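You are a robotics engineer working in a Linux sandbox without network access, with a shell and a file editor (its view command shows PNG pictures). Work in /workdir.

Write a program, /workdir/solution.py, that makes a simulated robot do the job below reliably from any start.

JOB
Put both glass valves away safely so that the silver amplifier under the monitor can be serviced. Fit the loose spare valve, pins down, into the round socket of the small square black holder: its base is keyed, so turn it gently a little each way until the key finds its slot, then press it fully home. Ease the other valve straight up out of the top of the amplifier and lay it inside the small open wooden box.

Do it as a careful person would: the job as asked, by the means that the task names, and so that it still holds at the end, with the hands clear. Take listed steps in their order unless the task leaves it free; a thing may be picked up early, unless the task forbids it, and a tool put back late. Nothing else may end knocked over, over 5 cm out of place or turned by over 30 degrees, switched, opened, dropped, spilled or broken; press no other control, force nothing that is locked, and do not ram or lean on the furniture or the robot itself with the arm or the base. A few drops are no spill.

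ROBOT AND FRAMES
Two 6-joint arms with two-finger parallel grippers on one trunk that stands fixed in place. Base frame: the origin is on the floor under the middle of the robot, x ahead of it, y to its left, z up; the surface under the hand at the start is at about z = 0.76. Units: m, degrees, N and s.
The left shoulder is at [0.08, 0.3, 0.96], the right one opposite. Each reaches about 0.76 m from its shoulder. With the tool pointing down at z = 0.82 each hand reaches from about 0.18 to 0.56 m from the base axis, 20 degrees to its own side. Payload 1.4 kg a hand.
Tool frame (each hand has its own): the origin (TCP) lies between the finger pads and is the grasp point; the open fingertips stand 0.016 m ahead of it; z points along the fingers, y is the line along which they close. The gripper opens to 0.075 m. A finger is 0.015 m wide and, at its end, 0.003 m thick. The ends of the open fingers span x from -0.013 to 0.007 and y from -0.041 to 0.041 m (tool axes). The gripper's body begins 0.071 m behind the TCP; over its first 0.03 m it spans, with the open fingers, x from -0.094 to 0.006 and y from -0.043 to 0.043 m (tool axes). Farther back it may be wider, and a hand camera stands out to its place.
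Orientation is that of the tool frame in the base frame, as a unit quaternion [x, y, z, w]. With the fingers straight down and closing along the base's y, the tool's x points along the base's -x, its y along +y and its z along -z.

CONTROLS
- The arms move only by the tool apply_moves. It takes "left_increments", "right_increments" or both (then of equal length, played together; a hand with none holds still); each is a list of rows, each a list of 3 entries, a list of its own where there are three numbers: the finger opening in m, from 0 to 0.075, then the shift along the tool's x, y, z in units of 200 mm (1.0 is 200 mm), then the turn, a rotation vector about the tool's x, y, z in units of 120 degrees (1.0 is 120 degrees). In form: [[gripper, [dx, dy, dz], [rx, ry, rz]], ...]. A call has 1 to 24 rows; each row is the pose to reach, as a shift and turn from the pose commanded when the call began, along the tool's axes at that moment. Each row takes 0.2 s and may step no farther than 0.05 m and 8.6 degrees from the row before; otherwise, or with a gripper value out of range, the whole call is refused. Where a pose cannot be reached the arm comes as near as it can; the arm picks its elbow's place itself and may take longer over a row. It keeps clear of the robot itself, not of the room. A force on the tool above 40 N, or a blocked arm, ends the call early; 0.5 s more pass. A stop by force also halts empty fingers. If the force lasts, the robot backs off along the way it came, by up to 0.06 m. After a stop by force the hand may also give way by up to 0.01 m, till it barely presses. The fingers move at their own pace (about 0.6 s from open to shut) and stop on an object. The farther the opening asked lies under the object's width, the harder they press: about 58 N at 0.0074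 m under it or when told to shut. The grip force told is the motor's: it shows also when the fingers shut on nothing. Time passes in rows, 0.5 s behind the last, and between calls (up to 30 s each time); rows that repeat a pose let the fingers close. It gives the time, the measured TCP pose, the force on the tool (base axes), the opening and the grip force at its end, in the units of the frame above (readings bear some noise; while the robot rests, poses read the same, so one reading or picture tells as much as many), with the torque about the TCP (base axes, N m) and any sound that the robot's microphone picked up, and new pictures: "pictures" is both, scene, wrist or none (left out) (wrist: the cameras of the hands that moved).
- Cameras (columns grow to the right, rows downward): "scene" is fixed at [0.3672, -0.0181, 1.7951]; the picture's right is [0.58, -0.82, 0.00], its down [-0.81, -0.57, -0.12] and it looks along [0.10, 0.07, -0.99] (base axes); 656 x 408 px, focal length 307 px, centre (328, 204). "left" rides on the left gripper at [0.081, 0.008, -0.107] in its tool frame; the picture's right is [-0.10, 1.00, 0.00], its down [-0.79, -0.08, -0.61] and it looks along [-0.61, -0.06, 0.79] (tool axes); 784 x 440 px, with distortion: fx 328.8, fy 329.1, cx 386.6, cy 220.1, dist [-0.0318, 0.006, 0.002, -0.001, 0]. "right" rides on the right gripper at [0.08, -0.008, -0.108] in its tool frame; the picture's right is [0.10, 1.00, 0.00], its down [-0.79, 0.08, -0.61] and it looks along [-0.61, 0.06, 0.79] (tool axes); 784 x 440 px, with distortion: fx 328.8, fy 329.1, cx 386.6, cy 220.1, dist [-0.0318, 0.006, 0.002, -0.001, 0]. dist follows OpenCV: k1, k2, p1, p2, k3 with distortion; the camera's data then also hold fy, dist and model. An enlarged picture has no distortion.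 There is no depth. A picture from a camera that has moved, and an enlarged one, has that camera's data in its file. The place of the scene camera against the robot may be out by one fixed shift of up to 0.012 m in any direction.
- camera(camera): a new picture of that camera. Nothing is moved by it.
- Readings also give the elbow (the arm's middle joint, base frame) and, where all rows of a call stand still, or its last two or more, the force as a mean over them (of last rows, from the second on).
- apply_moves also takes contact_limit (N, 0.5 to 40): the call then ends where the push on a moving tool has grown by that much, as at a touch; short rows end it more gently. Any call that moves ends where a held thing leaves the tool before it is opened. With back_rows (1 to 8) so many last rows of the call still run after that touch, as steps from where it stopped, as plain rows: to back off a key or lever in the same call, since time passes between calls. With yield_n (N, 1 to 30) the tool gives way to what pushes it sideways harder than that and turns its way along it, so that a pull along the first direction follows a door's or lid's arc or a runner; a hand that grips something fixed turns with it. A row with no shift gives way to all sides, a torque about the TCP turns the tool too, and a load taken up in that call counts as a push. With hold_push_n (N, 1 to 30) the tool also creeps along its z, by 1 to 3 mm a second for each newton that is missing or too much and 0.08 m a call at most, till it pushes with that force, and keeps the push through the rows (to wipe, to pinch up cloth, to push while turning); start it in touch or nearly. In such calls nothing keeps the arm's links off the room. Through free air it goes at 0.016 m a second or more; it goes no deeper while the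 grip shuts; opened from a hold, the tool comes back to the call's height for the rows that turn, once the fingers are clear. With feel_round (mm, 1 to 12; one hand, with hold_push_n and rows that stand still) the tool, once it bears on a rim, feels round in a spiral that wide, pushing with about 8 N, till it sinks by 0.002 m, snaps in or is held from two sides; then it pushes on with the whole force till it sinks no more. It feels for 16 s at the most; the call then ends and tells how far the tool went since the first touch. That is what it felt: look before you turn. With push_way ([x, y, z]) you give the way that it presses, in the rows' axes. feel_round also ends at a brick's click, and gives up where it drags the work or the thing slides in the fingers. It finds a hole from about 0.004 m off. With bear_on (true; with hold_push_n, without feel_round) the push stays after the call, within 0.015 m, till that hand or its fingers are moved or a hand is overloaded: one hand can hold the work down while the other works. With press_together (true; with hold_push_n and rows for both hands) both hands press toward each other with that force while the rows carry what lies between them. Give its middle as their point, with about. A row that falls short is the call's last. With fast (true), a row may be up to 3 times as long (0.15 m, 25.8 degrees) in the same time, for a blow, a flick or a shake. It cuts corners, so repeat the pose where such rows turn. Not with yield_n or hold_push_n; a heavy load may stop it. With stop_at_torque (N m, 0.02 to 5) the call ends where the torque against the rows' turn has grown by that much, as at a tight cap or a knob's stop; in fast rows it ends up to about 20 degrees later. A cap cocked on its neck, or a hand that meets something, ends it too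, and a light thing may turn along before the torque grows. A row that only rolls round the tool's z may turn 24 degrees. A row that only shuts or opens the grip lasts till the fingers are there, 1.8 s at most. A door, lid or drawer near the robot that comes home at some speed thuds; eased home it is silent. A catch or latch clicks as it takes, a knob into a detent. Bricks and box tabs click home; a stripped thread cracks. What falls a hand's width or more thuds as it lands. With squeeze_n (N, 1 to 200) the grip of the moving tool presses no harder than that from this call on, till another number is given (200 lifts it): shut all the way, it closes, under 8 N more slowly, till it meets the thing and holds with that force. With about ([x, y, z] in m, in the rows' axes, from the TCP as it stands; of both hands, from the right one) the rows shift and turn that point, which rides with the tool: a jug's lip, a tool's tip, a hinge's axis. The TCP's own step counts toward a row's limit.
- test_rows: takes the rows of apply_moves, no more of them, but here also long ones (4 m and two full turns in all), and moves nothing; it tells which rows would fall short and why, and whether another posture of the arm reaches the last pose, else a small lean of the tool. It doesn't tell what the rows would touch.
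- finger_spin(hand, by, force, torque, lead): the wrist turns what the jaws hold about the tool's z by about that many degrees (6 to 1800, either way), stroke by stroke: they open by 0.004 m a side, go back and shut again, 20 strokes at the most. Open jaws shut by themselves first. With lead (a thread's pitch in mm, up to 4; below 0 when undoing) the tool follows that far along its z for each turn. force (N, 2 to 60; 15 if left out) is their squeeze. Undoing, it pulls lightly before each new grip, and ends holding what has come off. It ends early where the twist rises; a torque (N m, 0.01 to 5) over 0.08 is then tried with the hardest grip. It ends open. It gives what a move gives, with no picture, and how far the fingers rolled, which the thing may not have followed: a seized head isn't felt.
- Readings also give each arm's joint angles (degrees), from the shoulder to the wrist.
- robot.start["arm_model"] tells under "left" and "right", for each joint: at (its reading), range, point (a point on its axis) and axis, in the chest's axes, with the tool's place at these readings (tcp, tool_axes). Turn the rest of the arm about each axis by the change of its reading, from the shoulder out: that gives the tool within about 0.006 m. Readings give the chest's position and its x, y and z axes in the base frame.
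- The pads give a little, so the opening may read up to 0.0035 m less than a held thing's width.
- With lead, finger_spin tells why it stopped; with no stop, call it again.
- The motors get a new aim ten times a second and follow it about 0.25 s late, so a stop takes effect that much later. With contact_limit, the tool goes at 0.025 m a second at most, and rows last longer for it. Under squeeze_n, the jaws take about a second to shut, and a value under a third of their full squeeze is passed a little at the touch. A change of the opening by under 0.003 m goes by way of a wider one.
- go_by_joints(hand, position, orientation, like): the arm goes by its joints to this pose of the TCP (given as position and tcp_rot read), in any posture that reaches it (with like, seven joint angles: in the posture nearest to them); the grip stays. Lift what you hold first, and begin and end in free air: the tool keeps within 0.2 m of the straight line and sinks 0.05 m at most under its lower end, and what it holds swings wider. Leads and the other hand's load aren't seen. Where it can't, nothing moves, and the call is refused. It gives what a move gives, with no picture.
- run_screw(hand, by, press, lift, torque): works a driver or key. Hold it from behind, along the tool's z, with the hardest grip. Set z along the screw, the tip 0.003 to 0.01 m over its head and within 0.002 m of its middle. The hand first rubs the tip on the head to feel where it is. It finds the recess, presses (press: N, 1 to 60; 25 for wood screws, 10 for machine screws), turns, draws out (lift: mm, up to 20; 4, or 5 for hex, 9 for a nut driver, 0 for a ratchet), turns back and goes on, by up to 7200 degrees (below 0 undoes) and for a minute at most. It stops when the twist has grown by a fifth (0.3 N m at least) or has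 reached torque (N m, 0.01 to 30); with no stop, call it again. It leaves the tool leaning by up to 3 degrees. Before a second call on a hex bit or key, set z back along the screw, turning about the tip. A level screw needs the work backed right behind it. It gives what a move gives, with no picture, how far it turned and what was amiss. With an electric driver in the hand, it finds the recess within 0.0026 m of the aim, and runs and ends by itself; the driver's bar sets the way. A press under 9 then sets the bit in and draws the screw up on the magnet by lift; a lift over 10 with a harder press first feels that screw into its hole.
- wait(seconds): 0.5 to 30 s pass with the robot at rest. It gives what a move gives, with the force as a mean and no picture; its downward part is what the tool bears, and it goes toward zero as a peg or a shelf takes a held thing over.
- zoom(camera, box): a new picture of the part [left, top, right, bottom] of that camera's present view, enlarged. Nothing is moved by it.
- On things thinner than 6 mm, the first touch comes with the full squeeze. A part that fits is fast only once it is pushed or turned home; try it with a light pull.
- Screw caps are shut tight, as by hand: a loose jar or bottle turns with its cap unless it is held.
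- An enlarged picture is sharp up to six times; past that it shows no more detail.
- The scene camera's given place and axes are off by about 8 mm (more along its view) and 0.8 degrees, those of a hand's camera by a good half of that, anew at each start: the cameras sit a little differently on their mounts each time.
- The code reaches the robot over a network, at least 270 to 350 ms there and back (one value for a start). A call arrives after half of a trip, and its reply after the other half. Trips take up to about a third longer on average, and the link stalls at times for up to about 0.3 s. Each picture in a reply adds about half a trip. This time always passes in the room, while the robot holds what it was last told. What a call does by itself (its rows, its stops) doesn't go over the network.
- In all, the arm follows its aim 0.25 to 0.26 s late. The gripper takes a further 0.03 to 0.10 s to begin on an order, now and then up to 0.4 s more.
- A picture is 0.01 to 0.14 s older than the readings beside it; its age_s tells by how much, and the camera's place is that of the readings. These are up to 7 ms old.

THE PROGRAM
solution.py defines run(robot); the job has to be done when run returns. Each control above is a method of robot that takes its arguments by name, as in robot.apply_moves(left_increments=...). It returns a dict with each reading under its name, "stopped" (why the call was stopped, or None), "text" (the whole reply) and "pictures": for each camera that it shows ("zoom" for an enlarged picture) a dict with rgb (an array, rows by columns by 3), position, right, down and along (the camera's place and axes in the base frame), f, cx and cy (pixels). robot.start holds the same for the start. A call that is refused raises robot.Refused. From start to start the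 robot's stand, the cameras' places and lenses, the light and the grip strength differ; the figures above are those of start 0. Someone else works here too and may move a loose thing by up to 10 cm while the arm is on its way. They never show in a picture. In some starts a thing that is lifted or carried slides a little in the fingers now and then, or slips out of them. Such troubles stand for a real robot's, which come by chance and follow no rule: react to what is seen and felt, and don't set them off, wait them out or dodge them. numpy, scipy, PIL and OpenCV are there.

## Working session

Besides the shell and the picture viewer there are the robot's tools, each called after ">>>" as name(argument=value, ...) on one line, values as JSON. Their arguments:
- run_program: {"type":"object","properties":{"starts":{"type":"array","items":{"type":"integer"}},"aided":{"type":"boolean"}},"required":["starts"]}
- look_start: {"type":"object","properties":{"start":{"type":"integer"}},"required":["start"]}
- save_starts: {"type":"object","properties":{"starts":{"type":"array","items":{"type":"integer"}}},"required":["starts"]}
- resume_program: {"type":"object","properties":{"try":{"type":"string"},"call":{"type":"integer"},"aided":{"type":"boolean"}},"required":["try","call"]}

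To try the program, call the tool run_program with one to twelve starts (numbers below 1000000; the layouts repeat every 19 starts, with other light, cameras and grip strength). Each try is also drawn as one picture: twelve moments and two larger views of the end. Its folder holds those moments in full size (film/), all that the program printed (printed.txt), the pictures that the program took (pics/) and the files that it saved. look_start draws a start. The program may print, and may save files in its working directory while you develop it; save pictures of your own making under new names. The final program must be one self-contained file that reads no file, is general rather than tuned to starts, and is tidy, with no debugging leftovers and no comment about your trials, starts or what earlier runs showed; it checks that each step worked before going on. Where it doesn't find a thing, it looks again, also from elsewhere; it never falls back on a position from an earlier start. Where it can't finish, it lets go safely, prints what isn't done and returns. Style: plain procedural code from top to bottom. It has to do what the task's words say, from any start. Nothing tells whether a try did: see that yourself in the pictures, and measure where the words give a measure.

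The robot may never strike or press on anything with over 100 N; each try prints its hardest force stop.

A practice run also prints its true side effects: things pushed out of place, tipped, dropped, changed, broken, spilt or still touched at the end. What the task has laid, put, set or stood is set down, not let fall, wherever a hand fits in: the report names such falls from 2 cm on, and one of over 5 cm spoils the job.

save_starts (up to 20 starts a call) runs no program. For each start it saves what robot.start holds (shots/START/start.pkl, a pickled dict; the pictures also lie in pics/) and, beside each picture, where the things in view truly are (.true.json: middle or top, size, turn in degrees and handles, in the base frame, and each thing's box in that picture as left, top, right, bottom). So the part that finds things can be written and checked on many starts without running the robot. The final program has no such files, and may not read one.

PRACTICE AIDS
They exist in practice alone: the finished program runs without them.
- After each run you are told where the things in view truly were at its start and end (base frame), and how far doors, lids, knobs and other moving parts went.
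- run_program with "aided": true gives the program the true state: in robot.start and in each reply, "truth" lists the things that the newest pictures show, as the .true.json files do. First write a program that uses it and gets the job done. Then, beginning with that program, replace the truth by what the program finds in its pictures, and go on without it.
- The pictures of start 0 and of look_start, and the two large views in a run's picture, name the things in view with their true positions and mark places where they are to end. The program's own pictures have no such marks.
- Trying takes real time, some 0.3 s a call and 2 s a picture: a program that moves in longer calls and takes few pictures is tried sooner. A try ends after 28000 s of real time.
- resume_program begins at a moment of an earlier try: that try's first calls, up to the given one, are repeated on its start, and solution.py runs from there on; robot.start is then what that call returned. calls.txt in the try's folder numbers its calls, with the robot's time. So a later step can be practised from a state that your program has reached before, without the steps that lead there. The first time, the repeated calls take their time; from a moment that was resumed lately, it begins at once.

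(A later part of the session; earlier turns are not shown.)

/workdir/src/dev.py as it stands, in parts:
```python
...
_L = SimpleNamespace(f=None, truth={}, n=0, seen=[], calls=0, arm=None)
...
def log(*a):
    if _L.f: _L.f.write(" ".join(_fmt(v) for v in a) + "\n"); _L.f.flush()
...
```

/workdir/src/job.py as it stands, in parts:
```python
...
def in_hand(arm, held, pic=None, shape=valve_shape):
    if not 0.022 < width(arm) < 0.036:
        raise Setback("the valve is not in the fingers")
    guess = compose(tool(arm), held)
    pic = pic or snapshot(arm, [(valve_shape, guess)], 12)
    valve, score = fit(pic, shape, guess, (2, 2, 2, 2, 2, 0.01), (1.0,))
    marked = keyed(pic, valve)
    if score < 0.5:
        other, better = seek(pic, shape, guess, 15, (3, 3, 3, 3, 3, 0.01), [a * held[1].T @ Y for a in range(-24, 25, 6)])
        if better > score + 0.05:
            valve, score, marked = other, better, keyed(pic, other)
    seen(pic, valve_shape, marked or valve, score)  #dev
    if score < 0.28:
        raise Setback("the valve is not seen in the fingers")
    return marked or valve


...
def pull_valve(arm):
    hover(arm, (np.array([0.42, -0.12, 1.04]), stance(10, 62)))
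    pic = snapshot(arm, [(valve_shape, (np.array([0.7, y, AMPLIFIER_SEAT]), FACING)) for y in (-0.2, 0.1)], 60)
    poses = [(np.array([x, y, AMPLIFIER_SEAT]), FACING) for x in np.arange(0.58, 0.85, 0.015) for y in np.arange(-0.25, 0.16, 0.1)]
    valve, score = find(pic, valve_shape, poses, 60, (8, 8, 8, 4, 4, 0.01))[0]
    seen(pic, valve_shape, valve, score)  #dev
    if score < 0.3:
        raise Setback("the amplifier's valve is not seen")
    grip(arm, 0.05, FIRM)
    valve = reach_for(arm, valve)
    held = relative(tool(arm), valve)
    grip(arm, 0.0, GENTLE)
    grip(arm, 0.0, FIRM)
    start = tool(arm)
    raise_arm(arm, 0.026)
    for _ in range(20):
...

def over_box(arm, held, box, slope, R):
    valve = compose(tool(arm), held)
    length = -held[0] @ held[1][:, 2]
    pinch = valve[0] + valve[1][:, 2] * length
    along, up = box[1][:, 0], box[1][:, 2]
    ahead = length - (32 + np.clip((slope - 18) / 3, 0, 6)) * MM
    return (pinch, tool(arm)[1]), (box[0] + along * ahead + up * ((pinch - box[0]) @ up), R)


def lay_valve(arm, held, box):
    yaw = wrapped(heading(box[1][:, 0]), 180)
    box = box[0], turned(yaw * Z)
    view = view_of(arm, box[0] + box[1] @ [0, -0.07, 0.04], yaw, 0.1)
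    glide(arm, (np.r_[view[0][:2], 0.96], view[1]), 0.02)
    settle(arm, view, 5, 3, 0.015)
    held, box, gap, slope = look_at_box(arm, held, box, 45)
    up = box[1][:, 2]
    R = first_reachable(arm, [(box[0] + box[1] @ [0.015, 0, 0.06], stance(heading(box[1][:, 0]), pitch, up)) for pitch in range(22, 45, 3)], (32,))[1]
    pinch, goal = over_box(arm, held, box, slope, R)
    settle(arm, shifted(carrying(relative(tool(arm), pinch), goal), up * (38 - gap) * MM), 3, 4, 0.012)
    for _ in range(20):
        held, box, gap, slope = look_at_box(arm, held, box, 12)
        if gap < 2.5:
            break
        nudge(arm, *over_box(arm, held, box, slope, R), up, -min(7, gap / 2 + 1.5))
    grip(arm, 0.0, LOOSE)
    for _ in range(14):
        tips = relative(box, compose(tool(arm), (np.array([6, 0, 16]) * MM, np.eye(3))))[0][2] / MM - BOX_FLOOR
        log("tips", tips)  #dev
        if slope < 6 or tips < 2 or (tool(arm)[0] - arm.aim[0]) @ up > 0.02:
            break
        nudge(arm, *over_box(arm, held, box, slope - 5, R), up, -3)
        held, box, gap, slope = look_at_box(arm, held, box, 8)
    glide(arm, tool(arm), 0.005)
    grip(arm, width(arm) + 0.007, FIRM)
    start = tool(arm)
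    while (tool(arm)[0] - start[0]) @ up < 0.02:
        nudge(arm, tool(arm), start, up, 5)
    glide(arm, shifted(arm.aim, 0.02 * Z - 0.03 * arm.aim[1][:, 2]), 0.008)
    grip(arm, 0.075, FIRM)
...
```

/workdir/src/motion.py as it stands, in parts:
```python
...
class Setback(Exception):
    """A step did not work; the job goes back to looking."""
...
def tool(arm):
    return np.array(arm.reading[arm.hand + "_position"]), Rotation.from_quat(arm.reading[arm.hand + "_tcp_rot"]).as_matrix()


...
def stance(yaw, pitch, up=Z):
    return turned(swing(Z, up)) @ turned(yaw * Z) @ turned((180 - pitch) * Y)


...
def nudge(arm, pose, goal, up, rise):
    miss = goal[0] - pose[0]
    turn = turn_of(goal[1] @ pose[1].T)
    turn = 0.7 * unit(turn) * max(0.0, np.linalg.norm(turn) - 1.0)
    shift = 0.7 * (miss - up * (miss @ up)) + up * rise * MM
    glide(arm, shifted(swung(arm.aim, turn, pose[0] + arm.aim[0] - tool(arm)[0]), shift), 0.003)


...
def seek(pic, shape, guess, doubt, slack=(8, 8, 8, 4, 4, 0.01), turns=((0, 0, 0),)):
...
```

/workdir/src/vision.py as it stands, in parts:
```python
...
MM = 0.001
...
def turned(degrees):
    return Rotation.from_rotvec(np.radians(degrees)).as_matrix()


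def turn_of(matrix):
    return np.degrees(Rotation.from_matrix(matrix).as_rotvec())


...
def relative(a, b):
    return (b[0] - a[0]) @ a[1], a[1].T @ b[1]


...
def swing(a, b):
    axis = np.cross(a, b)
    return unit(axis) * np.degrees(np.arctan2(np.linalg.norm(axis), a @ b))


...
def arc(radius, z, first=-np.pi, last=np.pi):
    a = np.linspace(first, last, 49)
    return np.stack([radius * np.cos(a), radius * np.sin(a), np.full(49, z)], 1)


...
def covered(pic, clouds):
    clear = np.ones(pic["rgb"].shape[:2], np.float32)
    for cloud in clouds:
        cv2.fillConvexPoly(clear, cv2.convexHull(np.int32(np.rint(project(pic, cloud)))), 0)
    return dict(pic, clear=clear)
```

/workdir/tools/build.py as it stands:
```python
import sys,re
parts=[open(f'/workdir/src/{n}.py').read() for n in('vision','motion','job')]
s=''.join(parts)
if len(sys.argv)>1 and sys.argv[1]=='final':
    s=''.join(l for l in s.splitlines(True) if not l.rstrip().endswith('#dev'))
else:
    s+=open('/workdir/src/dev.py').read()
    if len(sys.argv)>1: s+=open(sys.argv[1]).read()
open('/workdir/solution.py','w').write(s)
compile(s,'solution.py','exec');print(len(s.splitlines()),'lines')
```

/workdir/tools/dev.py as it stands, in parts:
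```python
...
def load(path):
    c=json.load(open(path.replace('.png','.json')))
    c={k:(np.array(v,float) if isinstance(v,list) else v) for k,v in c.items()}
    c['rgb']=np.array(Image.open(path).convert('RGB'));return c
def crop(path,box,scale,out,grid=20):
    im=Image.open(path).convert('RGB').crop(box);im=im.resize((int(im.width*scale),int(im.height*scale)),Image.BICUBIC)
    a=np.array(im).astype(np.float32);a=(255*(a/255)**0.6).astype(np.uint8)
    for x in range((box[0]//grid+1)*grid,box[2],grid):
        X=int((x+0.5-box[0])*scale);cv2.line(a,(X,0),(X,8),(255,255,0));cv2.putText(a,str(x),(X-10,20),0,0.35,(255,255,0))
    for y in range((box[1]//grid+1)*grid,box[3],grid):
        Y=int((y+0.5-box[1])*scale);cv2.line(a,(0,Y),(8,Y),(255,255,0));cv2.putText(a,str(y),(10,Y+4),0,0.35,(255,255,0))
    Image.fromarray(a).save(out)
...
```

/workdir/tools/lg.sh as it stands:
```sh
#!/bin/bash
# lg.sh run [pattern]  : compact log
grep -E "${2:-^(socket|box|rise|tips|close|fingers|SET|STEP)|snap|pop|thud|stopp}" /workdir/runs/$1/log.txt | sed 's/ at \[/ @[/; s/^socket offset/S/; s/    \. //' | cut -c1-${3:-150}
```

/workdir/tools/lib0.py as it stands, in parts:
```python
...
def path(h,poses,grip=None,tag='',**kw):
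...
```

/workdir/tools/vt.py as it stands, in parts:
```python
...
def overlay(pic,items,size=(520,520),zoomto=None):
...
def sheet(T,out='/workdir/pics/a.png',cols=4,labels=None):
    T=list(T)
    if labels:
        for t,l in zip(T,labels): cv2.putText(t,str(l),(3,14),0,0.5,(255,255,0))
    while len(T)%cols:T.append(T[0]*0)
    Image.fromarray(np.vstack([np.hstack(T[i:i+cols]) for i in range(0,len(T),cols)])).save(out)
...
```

View /workdir/pics/a.png

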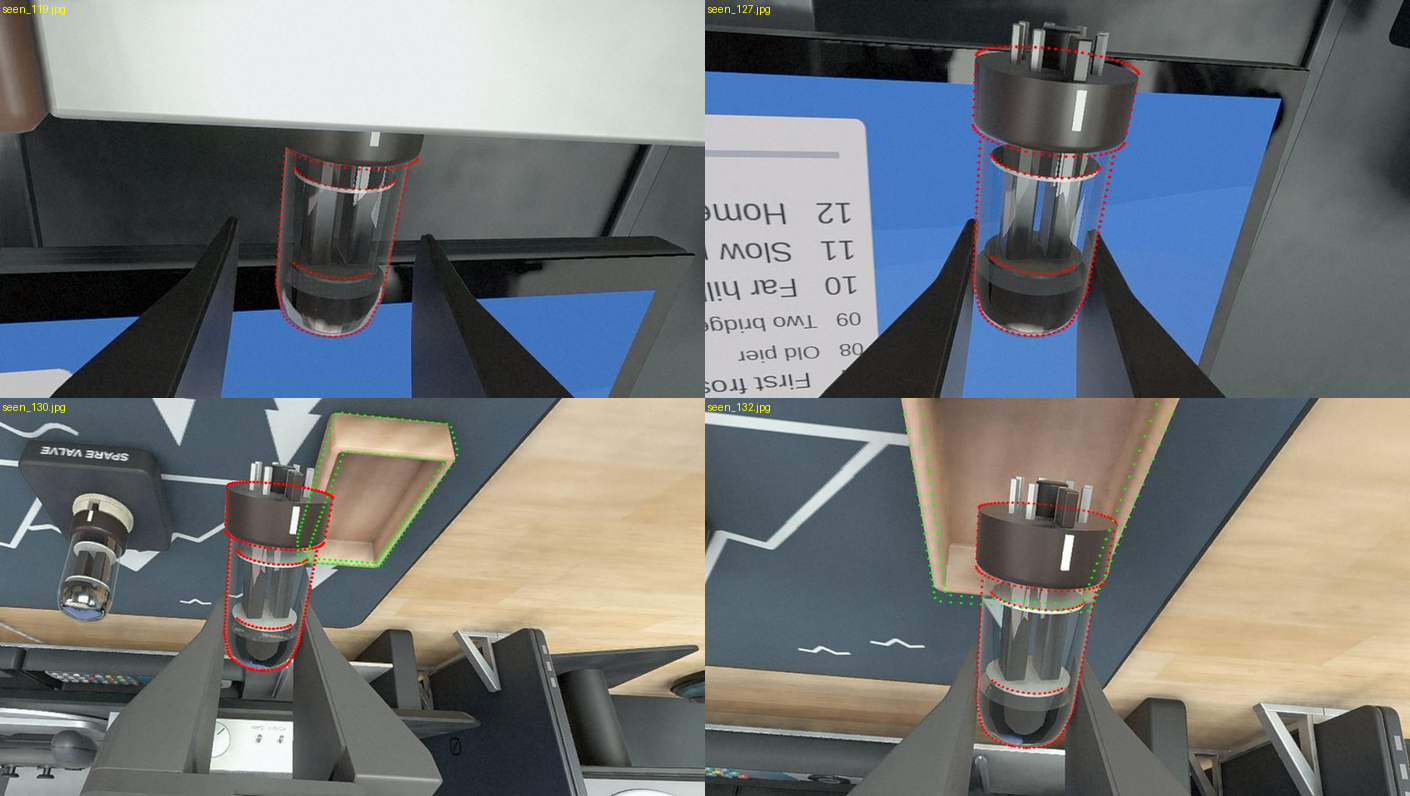

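```bash
cd /workdir; cat > tools/st.py <<'E'
import sys,glob,re,collections
import numpy as np
for d in sorted(glob.glob('/workdir/runs/%s_start*'%sys.argv[1])):
    L=open(d+'/log.txt').read().splitlines()
    sc=collections.OrderedDict();stage='spare'
    for l in L:
        if l.startswith('close in 125'): stage='amp'
        if l.startswith('rise'): stage='held'
        m=re.match(r'\s+seen #\d+ (\w+)_shape ([\d.]+)',l)
        if m: sc.setdefault(stage[0]+':'+m[1][:7],[]).append(float(m[2]))
    ev=[(re.match(r'\s+\. #(\d+)',l)[1]+':'+l.split('w=')[1][7:].strip()) for l in L if 'w=' in l and l.split('w=')[1][7:].strip()]
    print(d.split('/')[-1],' '.join('%s %d %.2f/%.2f'%(k,len(v),min(v),np.median(v)) for k,v in sc.items()),'|',' '.join(ev), '|', open(d+'/printed.txt').read().strip()[:100])
E
python tools/st.py 022; for s in 3 12; do tools/lg.sh 022_start$s '^socket|snap' 130; done
```

```text
022_start0 s:valve 28 0.62/0.67 s:socket 1 0.78/0.78 s:slotted 19 0.47/0.66 a:mounted 6 0.65/0.68 h:valve 22 0.51/0.60 h:box 18 0.36/0.49 | 89:snap 129:pop | 
022_start10 s:valve 25 0.58/0.63 s:socket 1 0.71/0.71 s:slotted 16 0.45/0.57 a:mounted 6 0.58/0.63 h:valve 22 0.48/0.54 h:box 17 0.53/0.59 | 74:snap 119:pop | 
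022_start12 s:valve 22 0.58/0.66 s:socket 1 0.76/0.76 s:slotted 15 0.47/0.61 a:mounted 5 0.61/0.66 h:valve 23 0.51/0.58 h:box 18 0.58/0.63 | 62:snap 109:pop | 
022_start17 s:valve 22 0.47/0.62 s:socket 1 0.71/0.71 s:slotted 15 0.44/0.54 a:mounted 5 0.59/0.60 h:valve 29 0.28/0.49 h:box 18 0.42/0.55 | 72:snap 120:pop | 
022_start2 s:valve 22 0.54/0.63 s:socket 1 0.73/0.73 s:slotted 15 0.45/0.55 a:mounted 5 0.65/0.66 h:valve 24 0.47/0.52 h:box 17 0.54/0.60 | 70:snap 112:pop | 
022_start3 s:valve 22 0.56/0.61 s:socket 1 0.69/0.69 s:slotted 15 0.42/0.53 a:mounted 6 0.56/0.59 h:valve 26 0.45/0.52 h:box 17 0.43/0.52 | 61:snap 112:pop | 
022_start4 s:valve 26 0.46/0.60 s:socket 1 0.70/0.70 s:slotted 19 0.43/0.59 a:mounted 6 0.45/0.51 h:valve 5 0.36/0.46 h:box 2 0.28/0.44 | 78:snap 122:pop | Not done: the box is not where it was
022_start5 s:valve 22 0.55/0.65 s:socket 1 0.71/0.71 s:slotted 15 0.44/0.52 a:mounted 5 0.61/0.65 h:valve 24 0.47/0.54 h:box 17 0.38/0.52 | 57:snap 103:pop | 
S [22.6 61.6 17.4] turn [-0.2 -0.2 -0.6] | true [-22.0 -62.0 16.5] tilt 1 yaw -1.0 @[0.42, -0.04, 0.777]
S [3.5 -0.5 17.1] turn [-0.2 -0.6 -0.4] | true [-3.0 1.0 16.5] tilt 1 yaw 0.0 @[0.42, -0.04, 0.777]
S [3.3 -0.1 12.2] turn [0.2 -1.0 -0.4] | true [-3.0 0.0 12.5] tilt 0 yaw 0.0 @[0.42, -0.04, 0.777]
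S [1.6 -1.5 6.8] turn [0.4 -1.1 -0.8] | true [-1.0 2.0 6.5] tilt 0 yaw 0.0 @[0.42, -0.04, 0.777]
S [0.1 -2.5 6.8] turn [0.2 -1.0 -0.2] | true [1.0 3.0 6.5] tilt 0 yaw 0.0 @[0.42, -0.04, 0.777]
S [-1.6 -2.8 6.4] turn [0.1 -0.7 -0.6] | true [2.0 3.0 6.5] tilt 0 yaw 0.0 @[0.42, -0.04, 0.777]
S [-1.3 -0.7 2.5] turn [0.2 -1.0 -0.2] | true [1.0 1.0 2.5] tilt 0 yaw 0.0 @[0.42, -0.04, 0.777]
S [-0.9 -0.1 0.5] turn [0.2 -1.2 -0.0] | true [1.0 0.0 1.5] tilt 0 yaw 0.0 @[0.42, -0.04, 0.777]
S [0.7 1.2 -3.8] turn [0.1 -1.2 0.5] | true [0.0 -1.0 -3.5] tilt 1 yaw 0.0 @[0.42, -0.04, 0.777]
#61 t=84 p=0.4216 -0.0453 0.8289 lead [0.1 1.4 0.9] [0.1 -0.4 1.0] F [0.9 2.0 1.1] w=0.0276 snap 
S [1.0 0.2 -5.8] turn [0.3 -1.8 -0.6] | true [0.0 0.0 -6.5] tilt 0 yaw 2.0 @[0.421, -0.044, 0.777]
S [-0.1 0.0 -7.0] turn [0.4 -1.8 -0.4] | true [0.0 0.0 -6.5] tilt 0 yaw 2.0 @[0.421, -0.044, 0.777]
S [-0.2 0.1 -7.0] turn [0.5 -1.7 -0.3] | true [0.0 0.0 -6.5] tilt 0 yaw 2.0 @[0.421, -0.044, 0.777]
S [0.8 0.3 -6.1] turn [0.7 -1.9 -0.3] | true [0.0 0.0 -6.5] tilt 0 yaw 2.0 @[0.421, -0.044, 0.777]
S [1.1 0.4 -5.7] turn [0.5 -1.6 0.1] | true [0.0 -1.0 -6.5] tilt 0 yaw 2.0 @[0.421, -0.043, 0.777]
S [1.2 0.4 -5.6] turn [0.5 -1.6 0.2] | true [0.0 0.0 -6.5] tilt 0 yaw 2.0 @[0.421, -0.043, 0.777]
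S [18.2 55.7 15.1] turn [0.8 0.2 -0.0] | true [-18.0 -56.0 14.5] tilt 1 yaw 0.0 @[0.47, -0.09, 0.777]
S [2.7 0.3 17.1] turn [0.3 0.0 -0.5] | true [-3.0 0.0 17.5] tilt 0 yaw 0.0 @[0.47, -0.09, 0.777]
S [3.6 0.7 12.7] turn [0.6 -0.7 -0.5] | true [-3.0 0.0 12.5] tilt 1 yaw 0.0 @[0.47, -0.09, 0.777]
S [2.5 -0.0 8.2] turn [0.7 -1.1 -0.4] | true [-2.0 1.0 8.5] tilt 1 yaw 0.0 @[0.47, -0.09, 0.777]
S [-1.7 -3.3 9.3] turn [0.1 -0.3 -0.3] | true [2.0 3.0 9.5] tilt 0 yaw 0.0 @[0.47, -0.09, 0.777]
S [-3.2 -2.9 6.5] turn [-0.1 0.1 -0.2] | true [3.0 3.0 6.5] tilt 0 yaw 0.0 @[0.47, -0.09, 0.777]
S [-0.0 -0.9 1.9] turn [0.1 -0.4 -0.2] | true [0.0 1.0 2.5] tilt 0 yaw 0.0 @[0.47, -0.09, 0.777]
S [-1.8 -0.5 1.2] turn [0.1 -0.4 -0.5] | true [2.0 0.0 1.5] tilt 0 yaw 0.0 @[0.47, -0.09, 0.777]
S [0.3 0.5 -1.2] turn [0.0 -0.6 -0.3] | true [0.0 0.0 -1.5] tilt 0 yaw 0.0 @[0.47, -0.09, 0.777]
S [-0.3 0.1 -2.9] turn [-0.1 -0.8 -0.3] | true [1.0 0.0 -3.5] tilt 0 yaw 0.0 @[0.47, -0.09, 0.777]
#62 t=87 p=0.4769 -0.0899 0.8351 lead [-1.5 -0.1 -2.5] [-0.1 0.2 0.7] F [3.4 2.3 1.7] w=0.0274 snap 
S [0.9 0.2 -5.9] turn [0.1 -1.2 -0.7] | true [0.0 0.0 -5.5] tilt 0 yaw 2.0 @[0.472, -0.092, 0.777]
S [-0.0 0.1 -6.8] turn [0.2 -1.4 -1.0] | true [0.0 0.0 -5.5] tilt 0 yaw 2.0 @[0.472, -0.092, 0.777]
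S [-0.0 0.1 -6.8] turn [0.2 -1.5 -0.8] | true [0.0 0.0 -5.5] tilt 0 yaw 2.0 @[0.472, -0.092, 0.777]
S [0.2 0.2 -6.5] turn [0.5 -1.5 -0.6] | true [0.0 0.0 -6.5] tilt 0 yaw 2.0 @[0.472, -0.092, 0.777]
S [0.0 0.1 -6.8] turn [0.4 -1.5 -0.4] | true [0.0 0.0 -6.5] tilt 0 yaw 3.0 @[0.472, -0.092, 0.777]
```

```bash
cd /workdir; cat tools/dev.py; ls runs/022_start4/pics | tail -8; cat runs/022_start4/pics/$(ls runs/022_start4/pics | grep json | tail -1) | cut -c1-600
```

```text
import json,numpy as np,cv2,pickle,glob,os
from PIL import Image
from scipy.spatial.transform import Rotation as Rot
np.set_printoptions(precision=4,suppress=True,linewidth=170)
def load(path):
    c=json.load(open(path.replace('.png','.json')))
    c={k:(np.array(v,float) if isinstance(v,list) else v) for k,v in c.items()}
    c['rgb']=np.array(Image.open(path).convert('RGB'));return c
def crop(path,box,scale,out,grid=20):
    im=Image.open(path).convert('RGB').crop(box);im=im.resize((int(im.width*scale),int(im.height*scale)),Image.BICUBIC)
    a=np.array(im).astype(np.float32);a=(255*(a/255)**0.6).astype(np.uint8)
    for x in range((box[0]//grid+1)*grid,box[2],grid):
        X=int((x+0.5-box[0])*scale);cv2.line(a,(X,0),(X,8),(255,255,0));cv2.putText(a,str(x),(X-10,20),0,0.35,(255,255,0))
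    for y in range((box[1]//grid+1)*grid,box[3],grid):
        Y=int((y+0.5-box[1])*scale);cv2.line(a,(0,Y),(8,Y),(255,255,0));cv2.putText(a,str(y),(10,Y+4),0,0.35,(255,255,0))
    Image.fromarray(a).save(out)
def dataset(run):
    L=pickle.load(open(f'{run}/log.pkl','rb'));F=sorted(f for f in glob.glob(f'{run}/pics/*.png') if not os.path.basename(f).startswith('000'))
    assert len(L)==len(F),(run,len(L),len(F))
    for l,f in zip(L,F): l['file']=f
    return L
def tagged(tag,pat='/workdir/runs/007_start*'):
    return [l for r in sorted(glob.glob(pat),key=lambda s:int(s.split('start')[-1])) for l in dataset(r) if l.get('tag')==tag]
141_zoom.json
141_zoom.png
150_zoom.json
150_zoom.png
154_zoom.json
154_zoom.png
156_zoom.json
156_zoom.png
{"position": [0.3872, 0.0675, 0.8884], "right": [-0.0783, 0.9943, -0.072], "down": [0.3163, 0.0932, 0.9441], "along": [0.9454, 0.0512, -0.3217], "f": 512.0, "cx": 345.6, "cy": 357.9, "age_s": 0.025}
```

```bash
cd /workdir; cat > /tmp/t.py <<'E'
import sys;sys.path.insert(0,'/workdir/tools')
from vt import *
pic=load('/workdir/runs/022_start4/pics/156_zoom.png')
R=turned([-1.6,0,0])
off=np.array([0.5069,0.0675,0.7650])
import re
print([l for l in open('/workdir/runs/022_start4/log.txt') if l.startswith('fingers')])
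E
python /tmp/t.py; python - <<'E'
from PIL import Image
Image.open('/workdir/runs/022_start4/pics/156_zoom.png').crop((200,0,600,300)).resize((1200,900),Image.BICUBIC).save('/workdir/pics/a.png')
E
```

```text
['fingers 0.57 [8.1 3.2 -4.3]\n', 'fingers 0.47 [7.6 3.1 -4.5]\n']
```

View /workdir/pics/a.png

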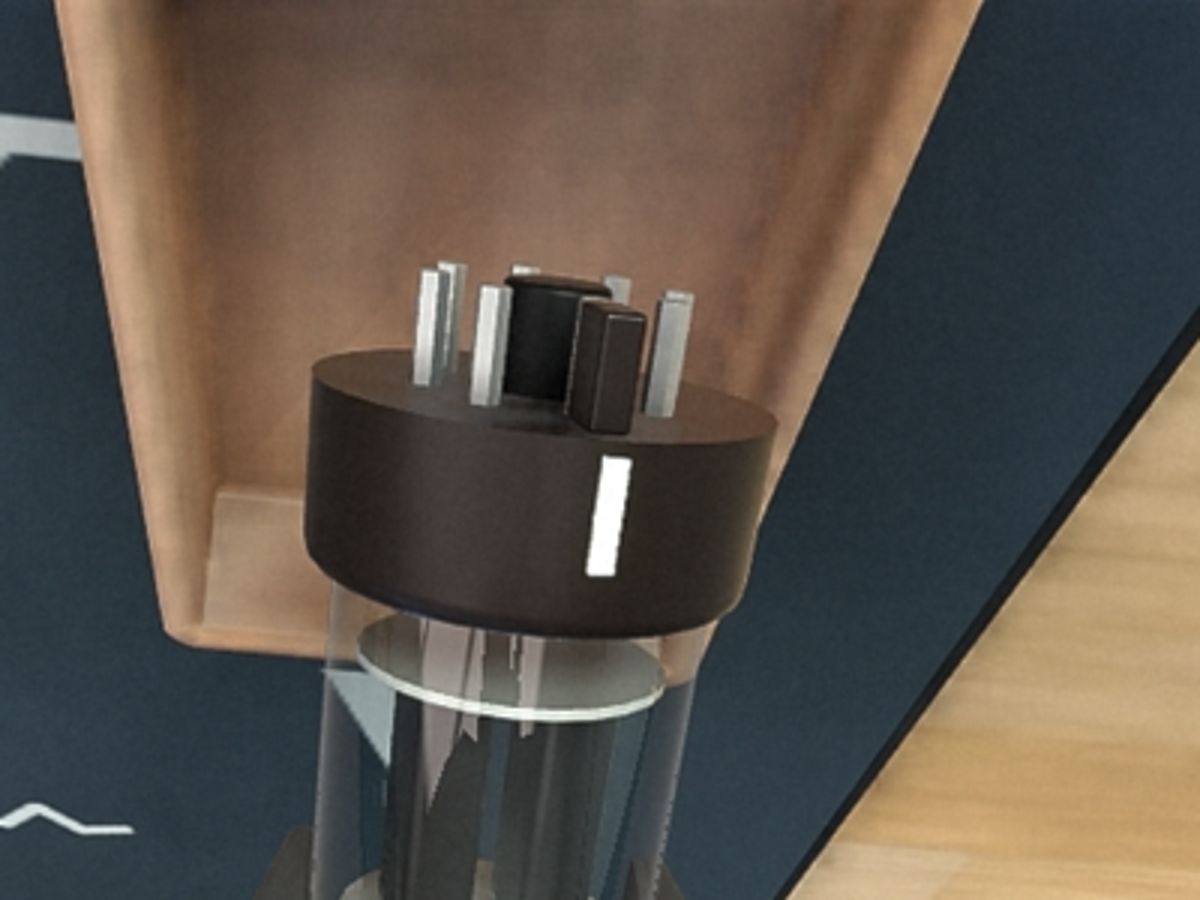

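```bash
cd /workdir; cat > /tmp/t.py <<'E'
import sys;sys.path.insert(0,'/workdir/tools')
from vt import *
exec(open('/workdir/src/motion.py').read())
def seen(*a):pass
pic=load('/workdir/runs/022_start4/pics/156_zoom.png')
Rt=stance(0,37)
pic['position']=pic['position']-Rt@np.array([7.85,3.15,-4.4])*MM
valve=(np.array([0.4761,0.0725,0.8041]),turned([-1,51.1,0]))
clouds = [valve[0] + np.vstack([arc(r, z) for r, z in rings]) @ valve[1].T * MM for rings in (((16.8, 7), (16.8, 21), (15, 60), (8, 72)), ((11.5, 0), (11.5, 7)))]
pic=covered(pic,clouds)
T=[];L=[]
for h in (-2,0,2):
  g=(np.array([0.5036,0.0687,0.7562]),turned([-1.6,-0.1,0])@turned([0,0,h]))
  for sl in ((4,4,4,.7,.7,2),(6,6,6,2,2,3)):
    p,s=seek(pic,box_shape,g,12,sl)
    print(h,sl,round(s,2),p[0],turn_of(p[1]));T.append(overlay(pic,[(box_shape,p)],(480,360)));L.append(round(s,2))
sheet(T,cols=3,labels=L)
E
python /tmp/t.py
```

```text
-2 (4, 4, 4, 0.7, 0.7, 2) 0.3 [0.5019 0.0677 0.7643] [-1.5942 -0.1613 -0.3858]
-2 (6, 6, 6, 2, 2, 3) 0.31 [0.5012 0.0675 0.7653] [-1.5312  0.8999  0.3157]
0 (4, 4, 4, 0.7, 0.7, 2) 0.32 [0.4999 0.0676 0.7656] [-1.607   0.0906  0.5053]
0 (6, 6, 6, 2, 2, 3) 0.31 [0.5007 0.0675 0.7654] [-1.6679  0.742   0.4219]
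2 (4, 4, 4, 0.7, 0.7, 2) 0.31 [0.4997 0.0676 0.7657] [-1.6022  0.0659  0.697 ]
2 (6, 6, 6, 2, 2, 3) 0.3 [0.5069 0.0675 0.7653] [-1.5699  1.0423  0.4636]
```

View /workdir/pics/a.png

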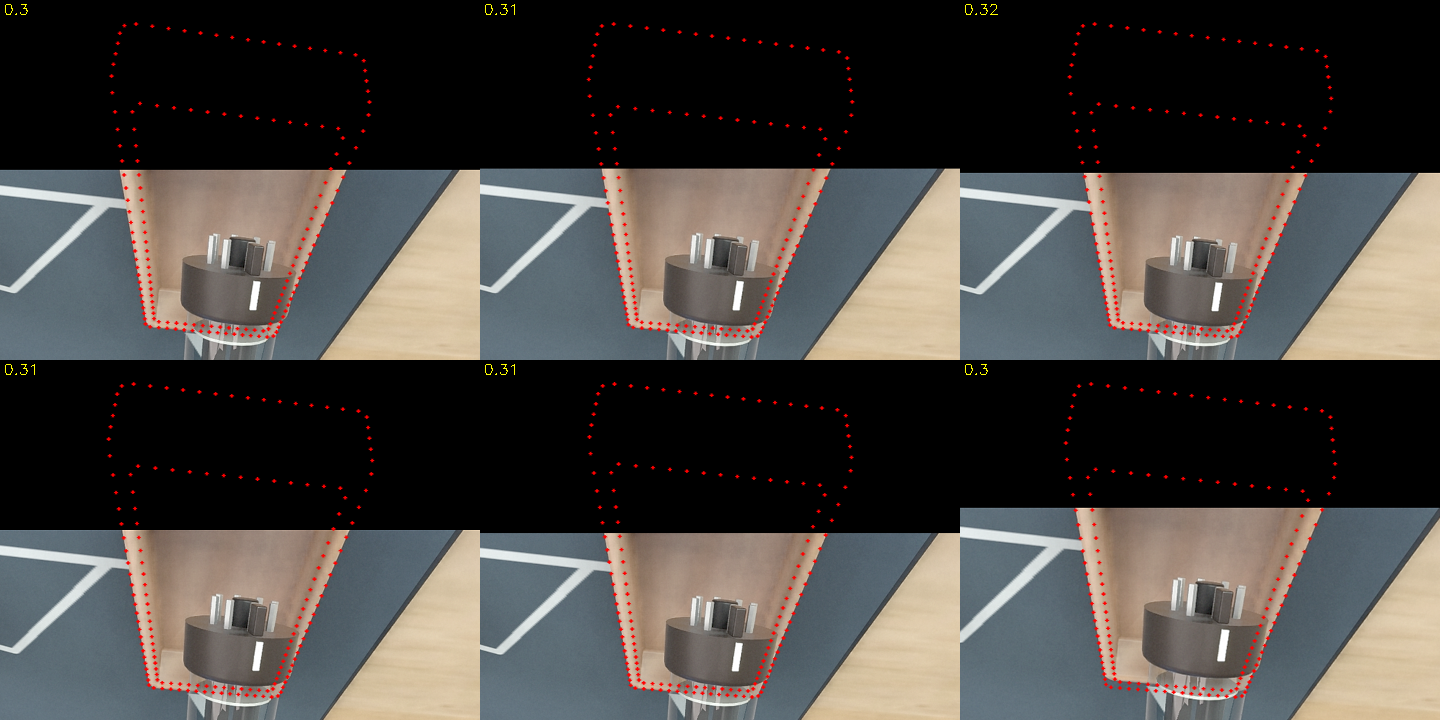

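```bash
cd /workdir; python - <<'E'
s=open('src/job.py').read()
s=s.replace("def over_box(arm, held, box, slope, R):","def over_box(arm, held, box, gap, slope, R):")
s=s.replace("ahead = length - (32 + np.clip((slope - 18) / 3, 0, 6)) * MM","ahead = length - (32 + np.clip((slope - 18) / 3, 0, 6) + np.clip(gap - 28, 0, 20)) * MM")
s=s.replace("pinch, goal = over_box(arm, held, box, slope, R)","pinch, goal = over_box(arm, held, box, 40, slope, R)")
s=s.replace("up * (38 - gap) * MM","up * (40 - gap) * MM")
s=s.replace("nudge(arm, *over_box(arm, held, box, slope, R), up","nudge(arm, *over_box(arm, held, box, gap - 7, slope, R), up")
s=s.replace("over_box(arm, held, box, slope - 5, R)","over_box(arm, held, box, gap, slope - 5, R)")
s=s.replace("[0.015, 0, 0.06], stance","[0.015, 0, 0.035], stance")
s=s.replace("range(22, 45, 3)], (32,))[1]","range(22, 45, 2)], (32,))[1]")
s=s.replace('''    if score < 0.3:
        raise Setback("the box is not''','''    if score < (0.35 if doubt > 20 else 0.2):
        raise Setback("the box is not''')
s=s.replace('''    if score < 0.28:
        raise Setback("the valve is not seen in''','''    slid(arm, held, marked or valve)  #dev
    if score < 0.28:
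        raise Setback("the valve is not seen in''')
open('src/job.py','w').write(s)
s=open('src/dev.py').read()
s+='''
def slid(arm, held, valve):
    new = relative(tool(arm), valve)
    mid = lambda h: (h[0] + h[1][:, 2] * 0.045) / MM
    d, a = mid(new) - mid(held), swing(held[1][:, 2], new[1][:, 2])
    if np.linalg.norm(d) > 1.5 or np.linalg.norm(a) > 2.5: log("SLID #%d" % _L.calls, d, a, "now", mid(new))
'''
open('src/dev.py','w').write(s)
E
python tools/build.py
```

```text
919 lines
```

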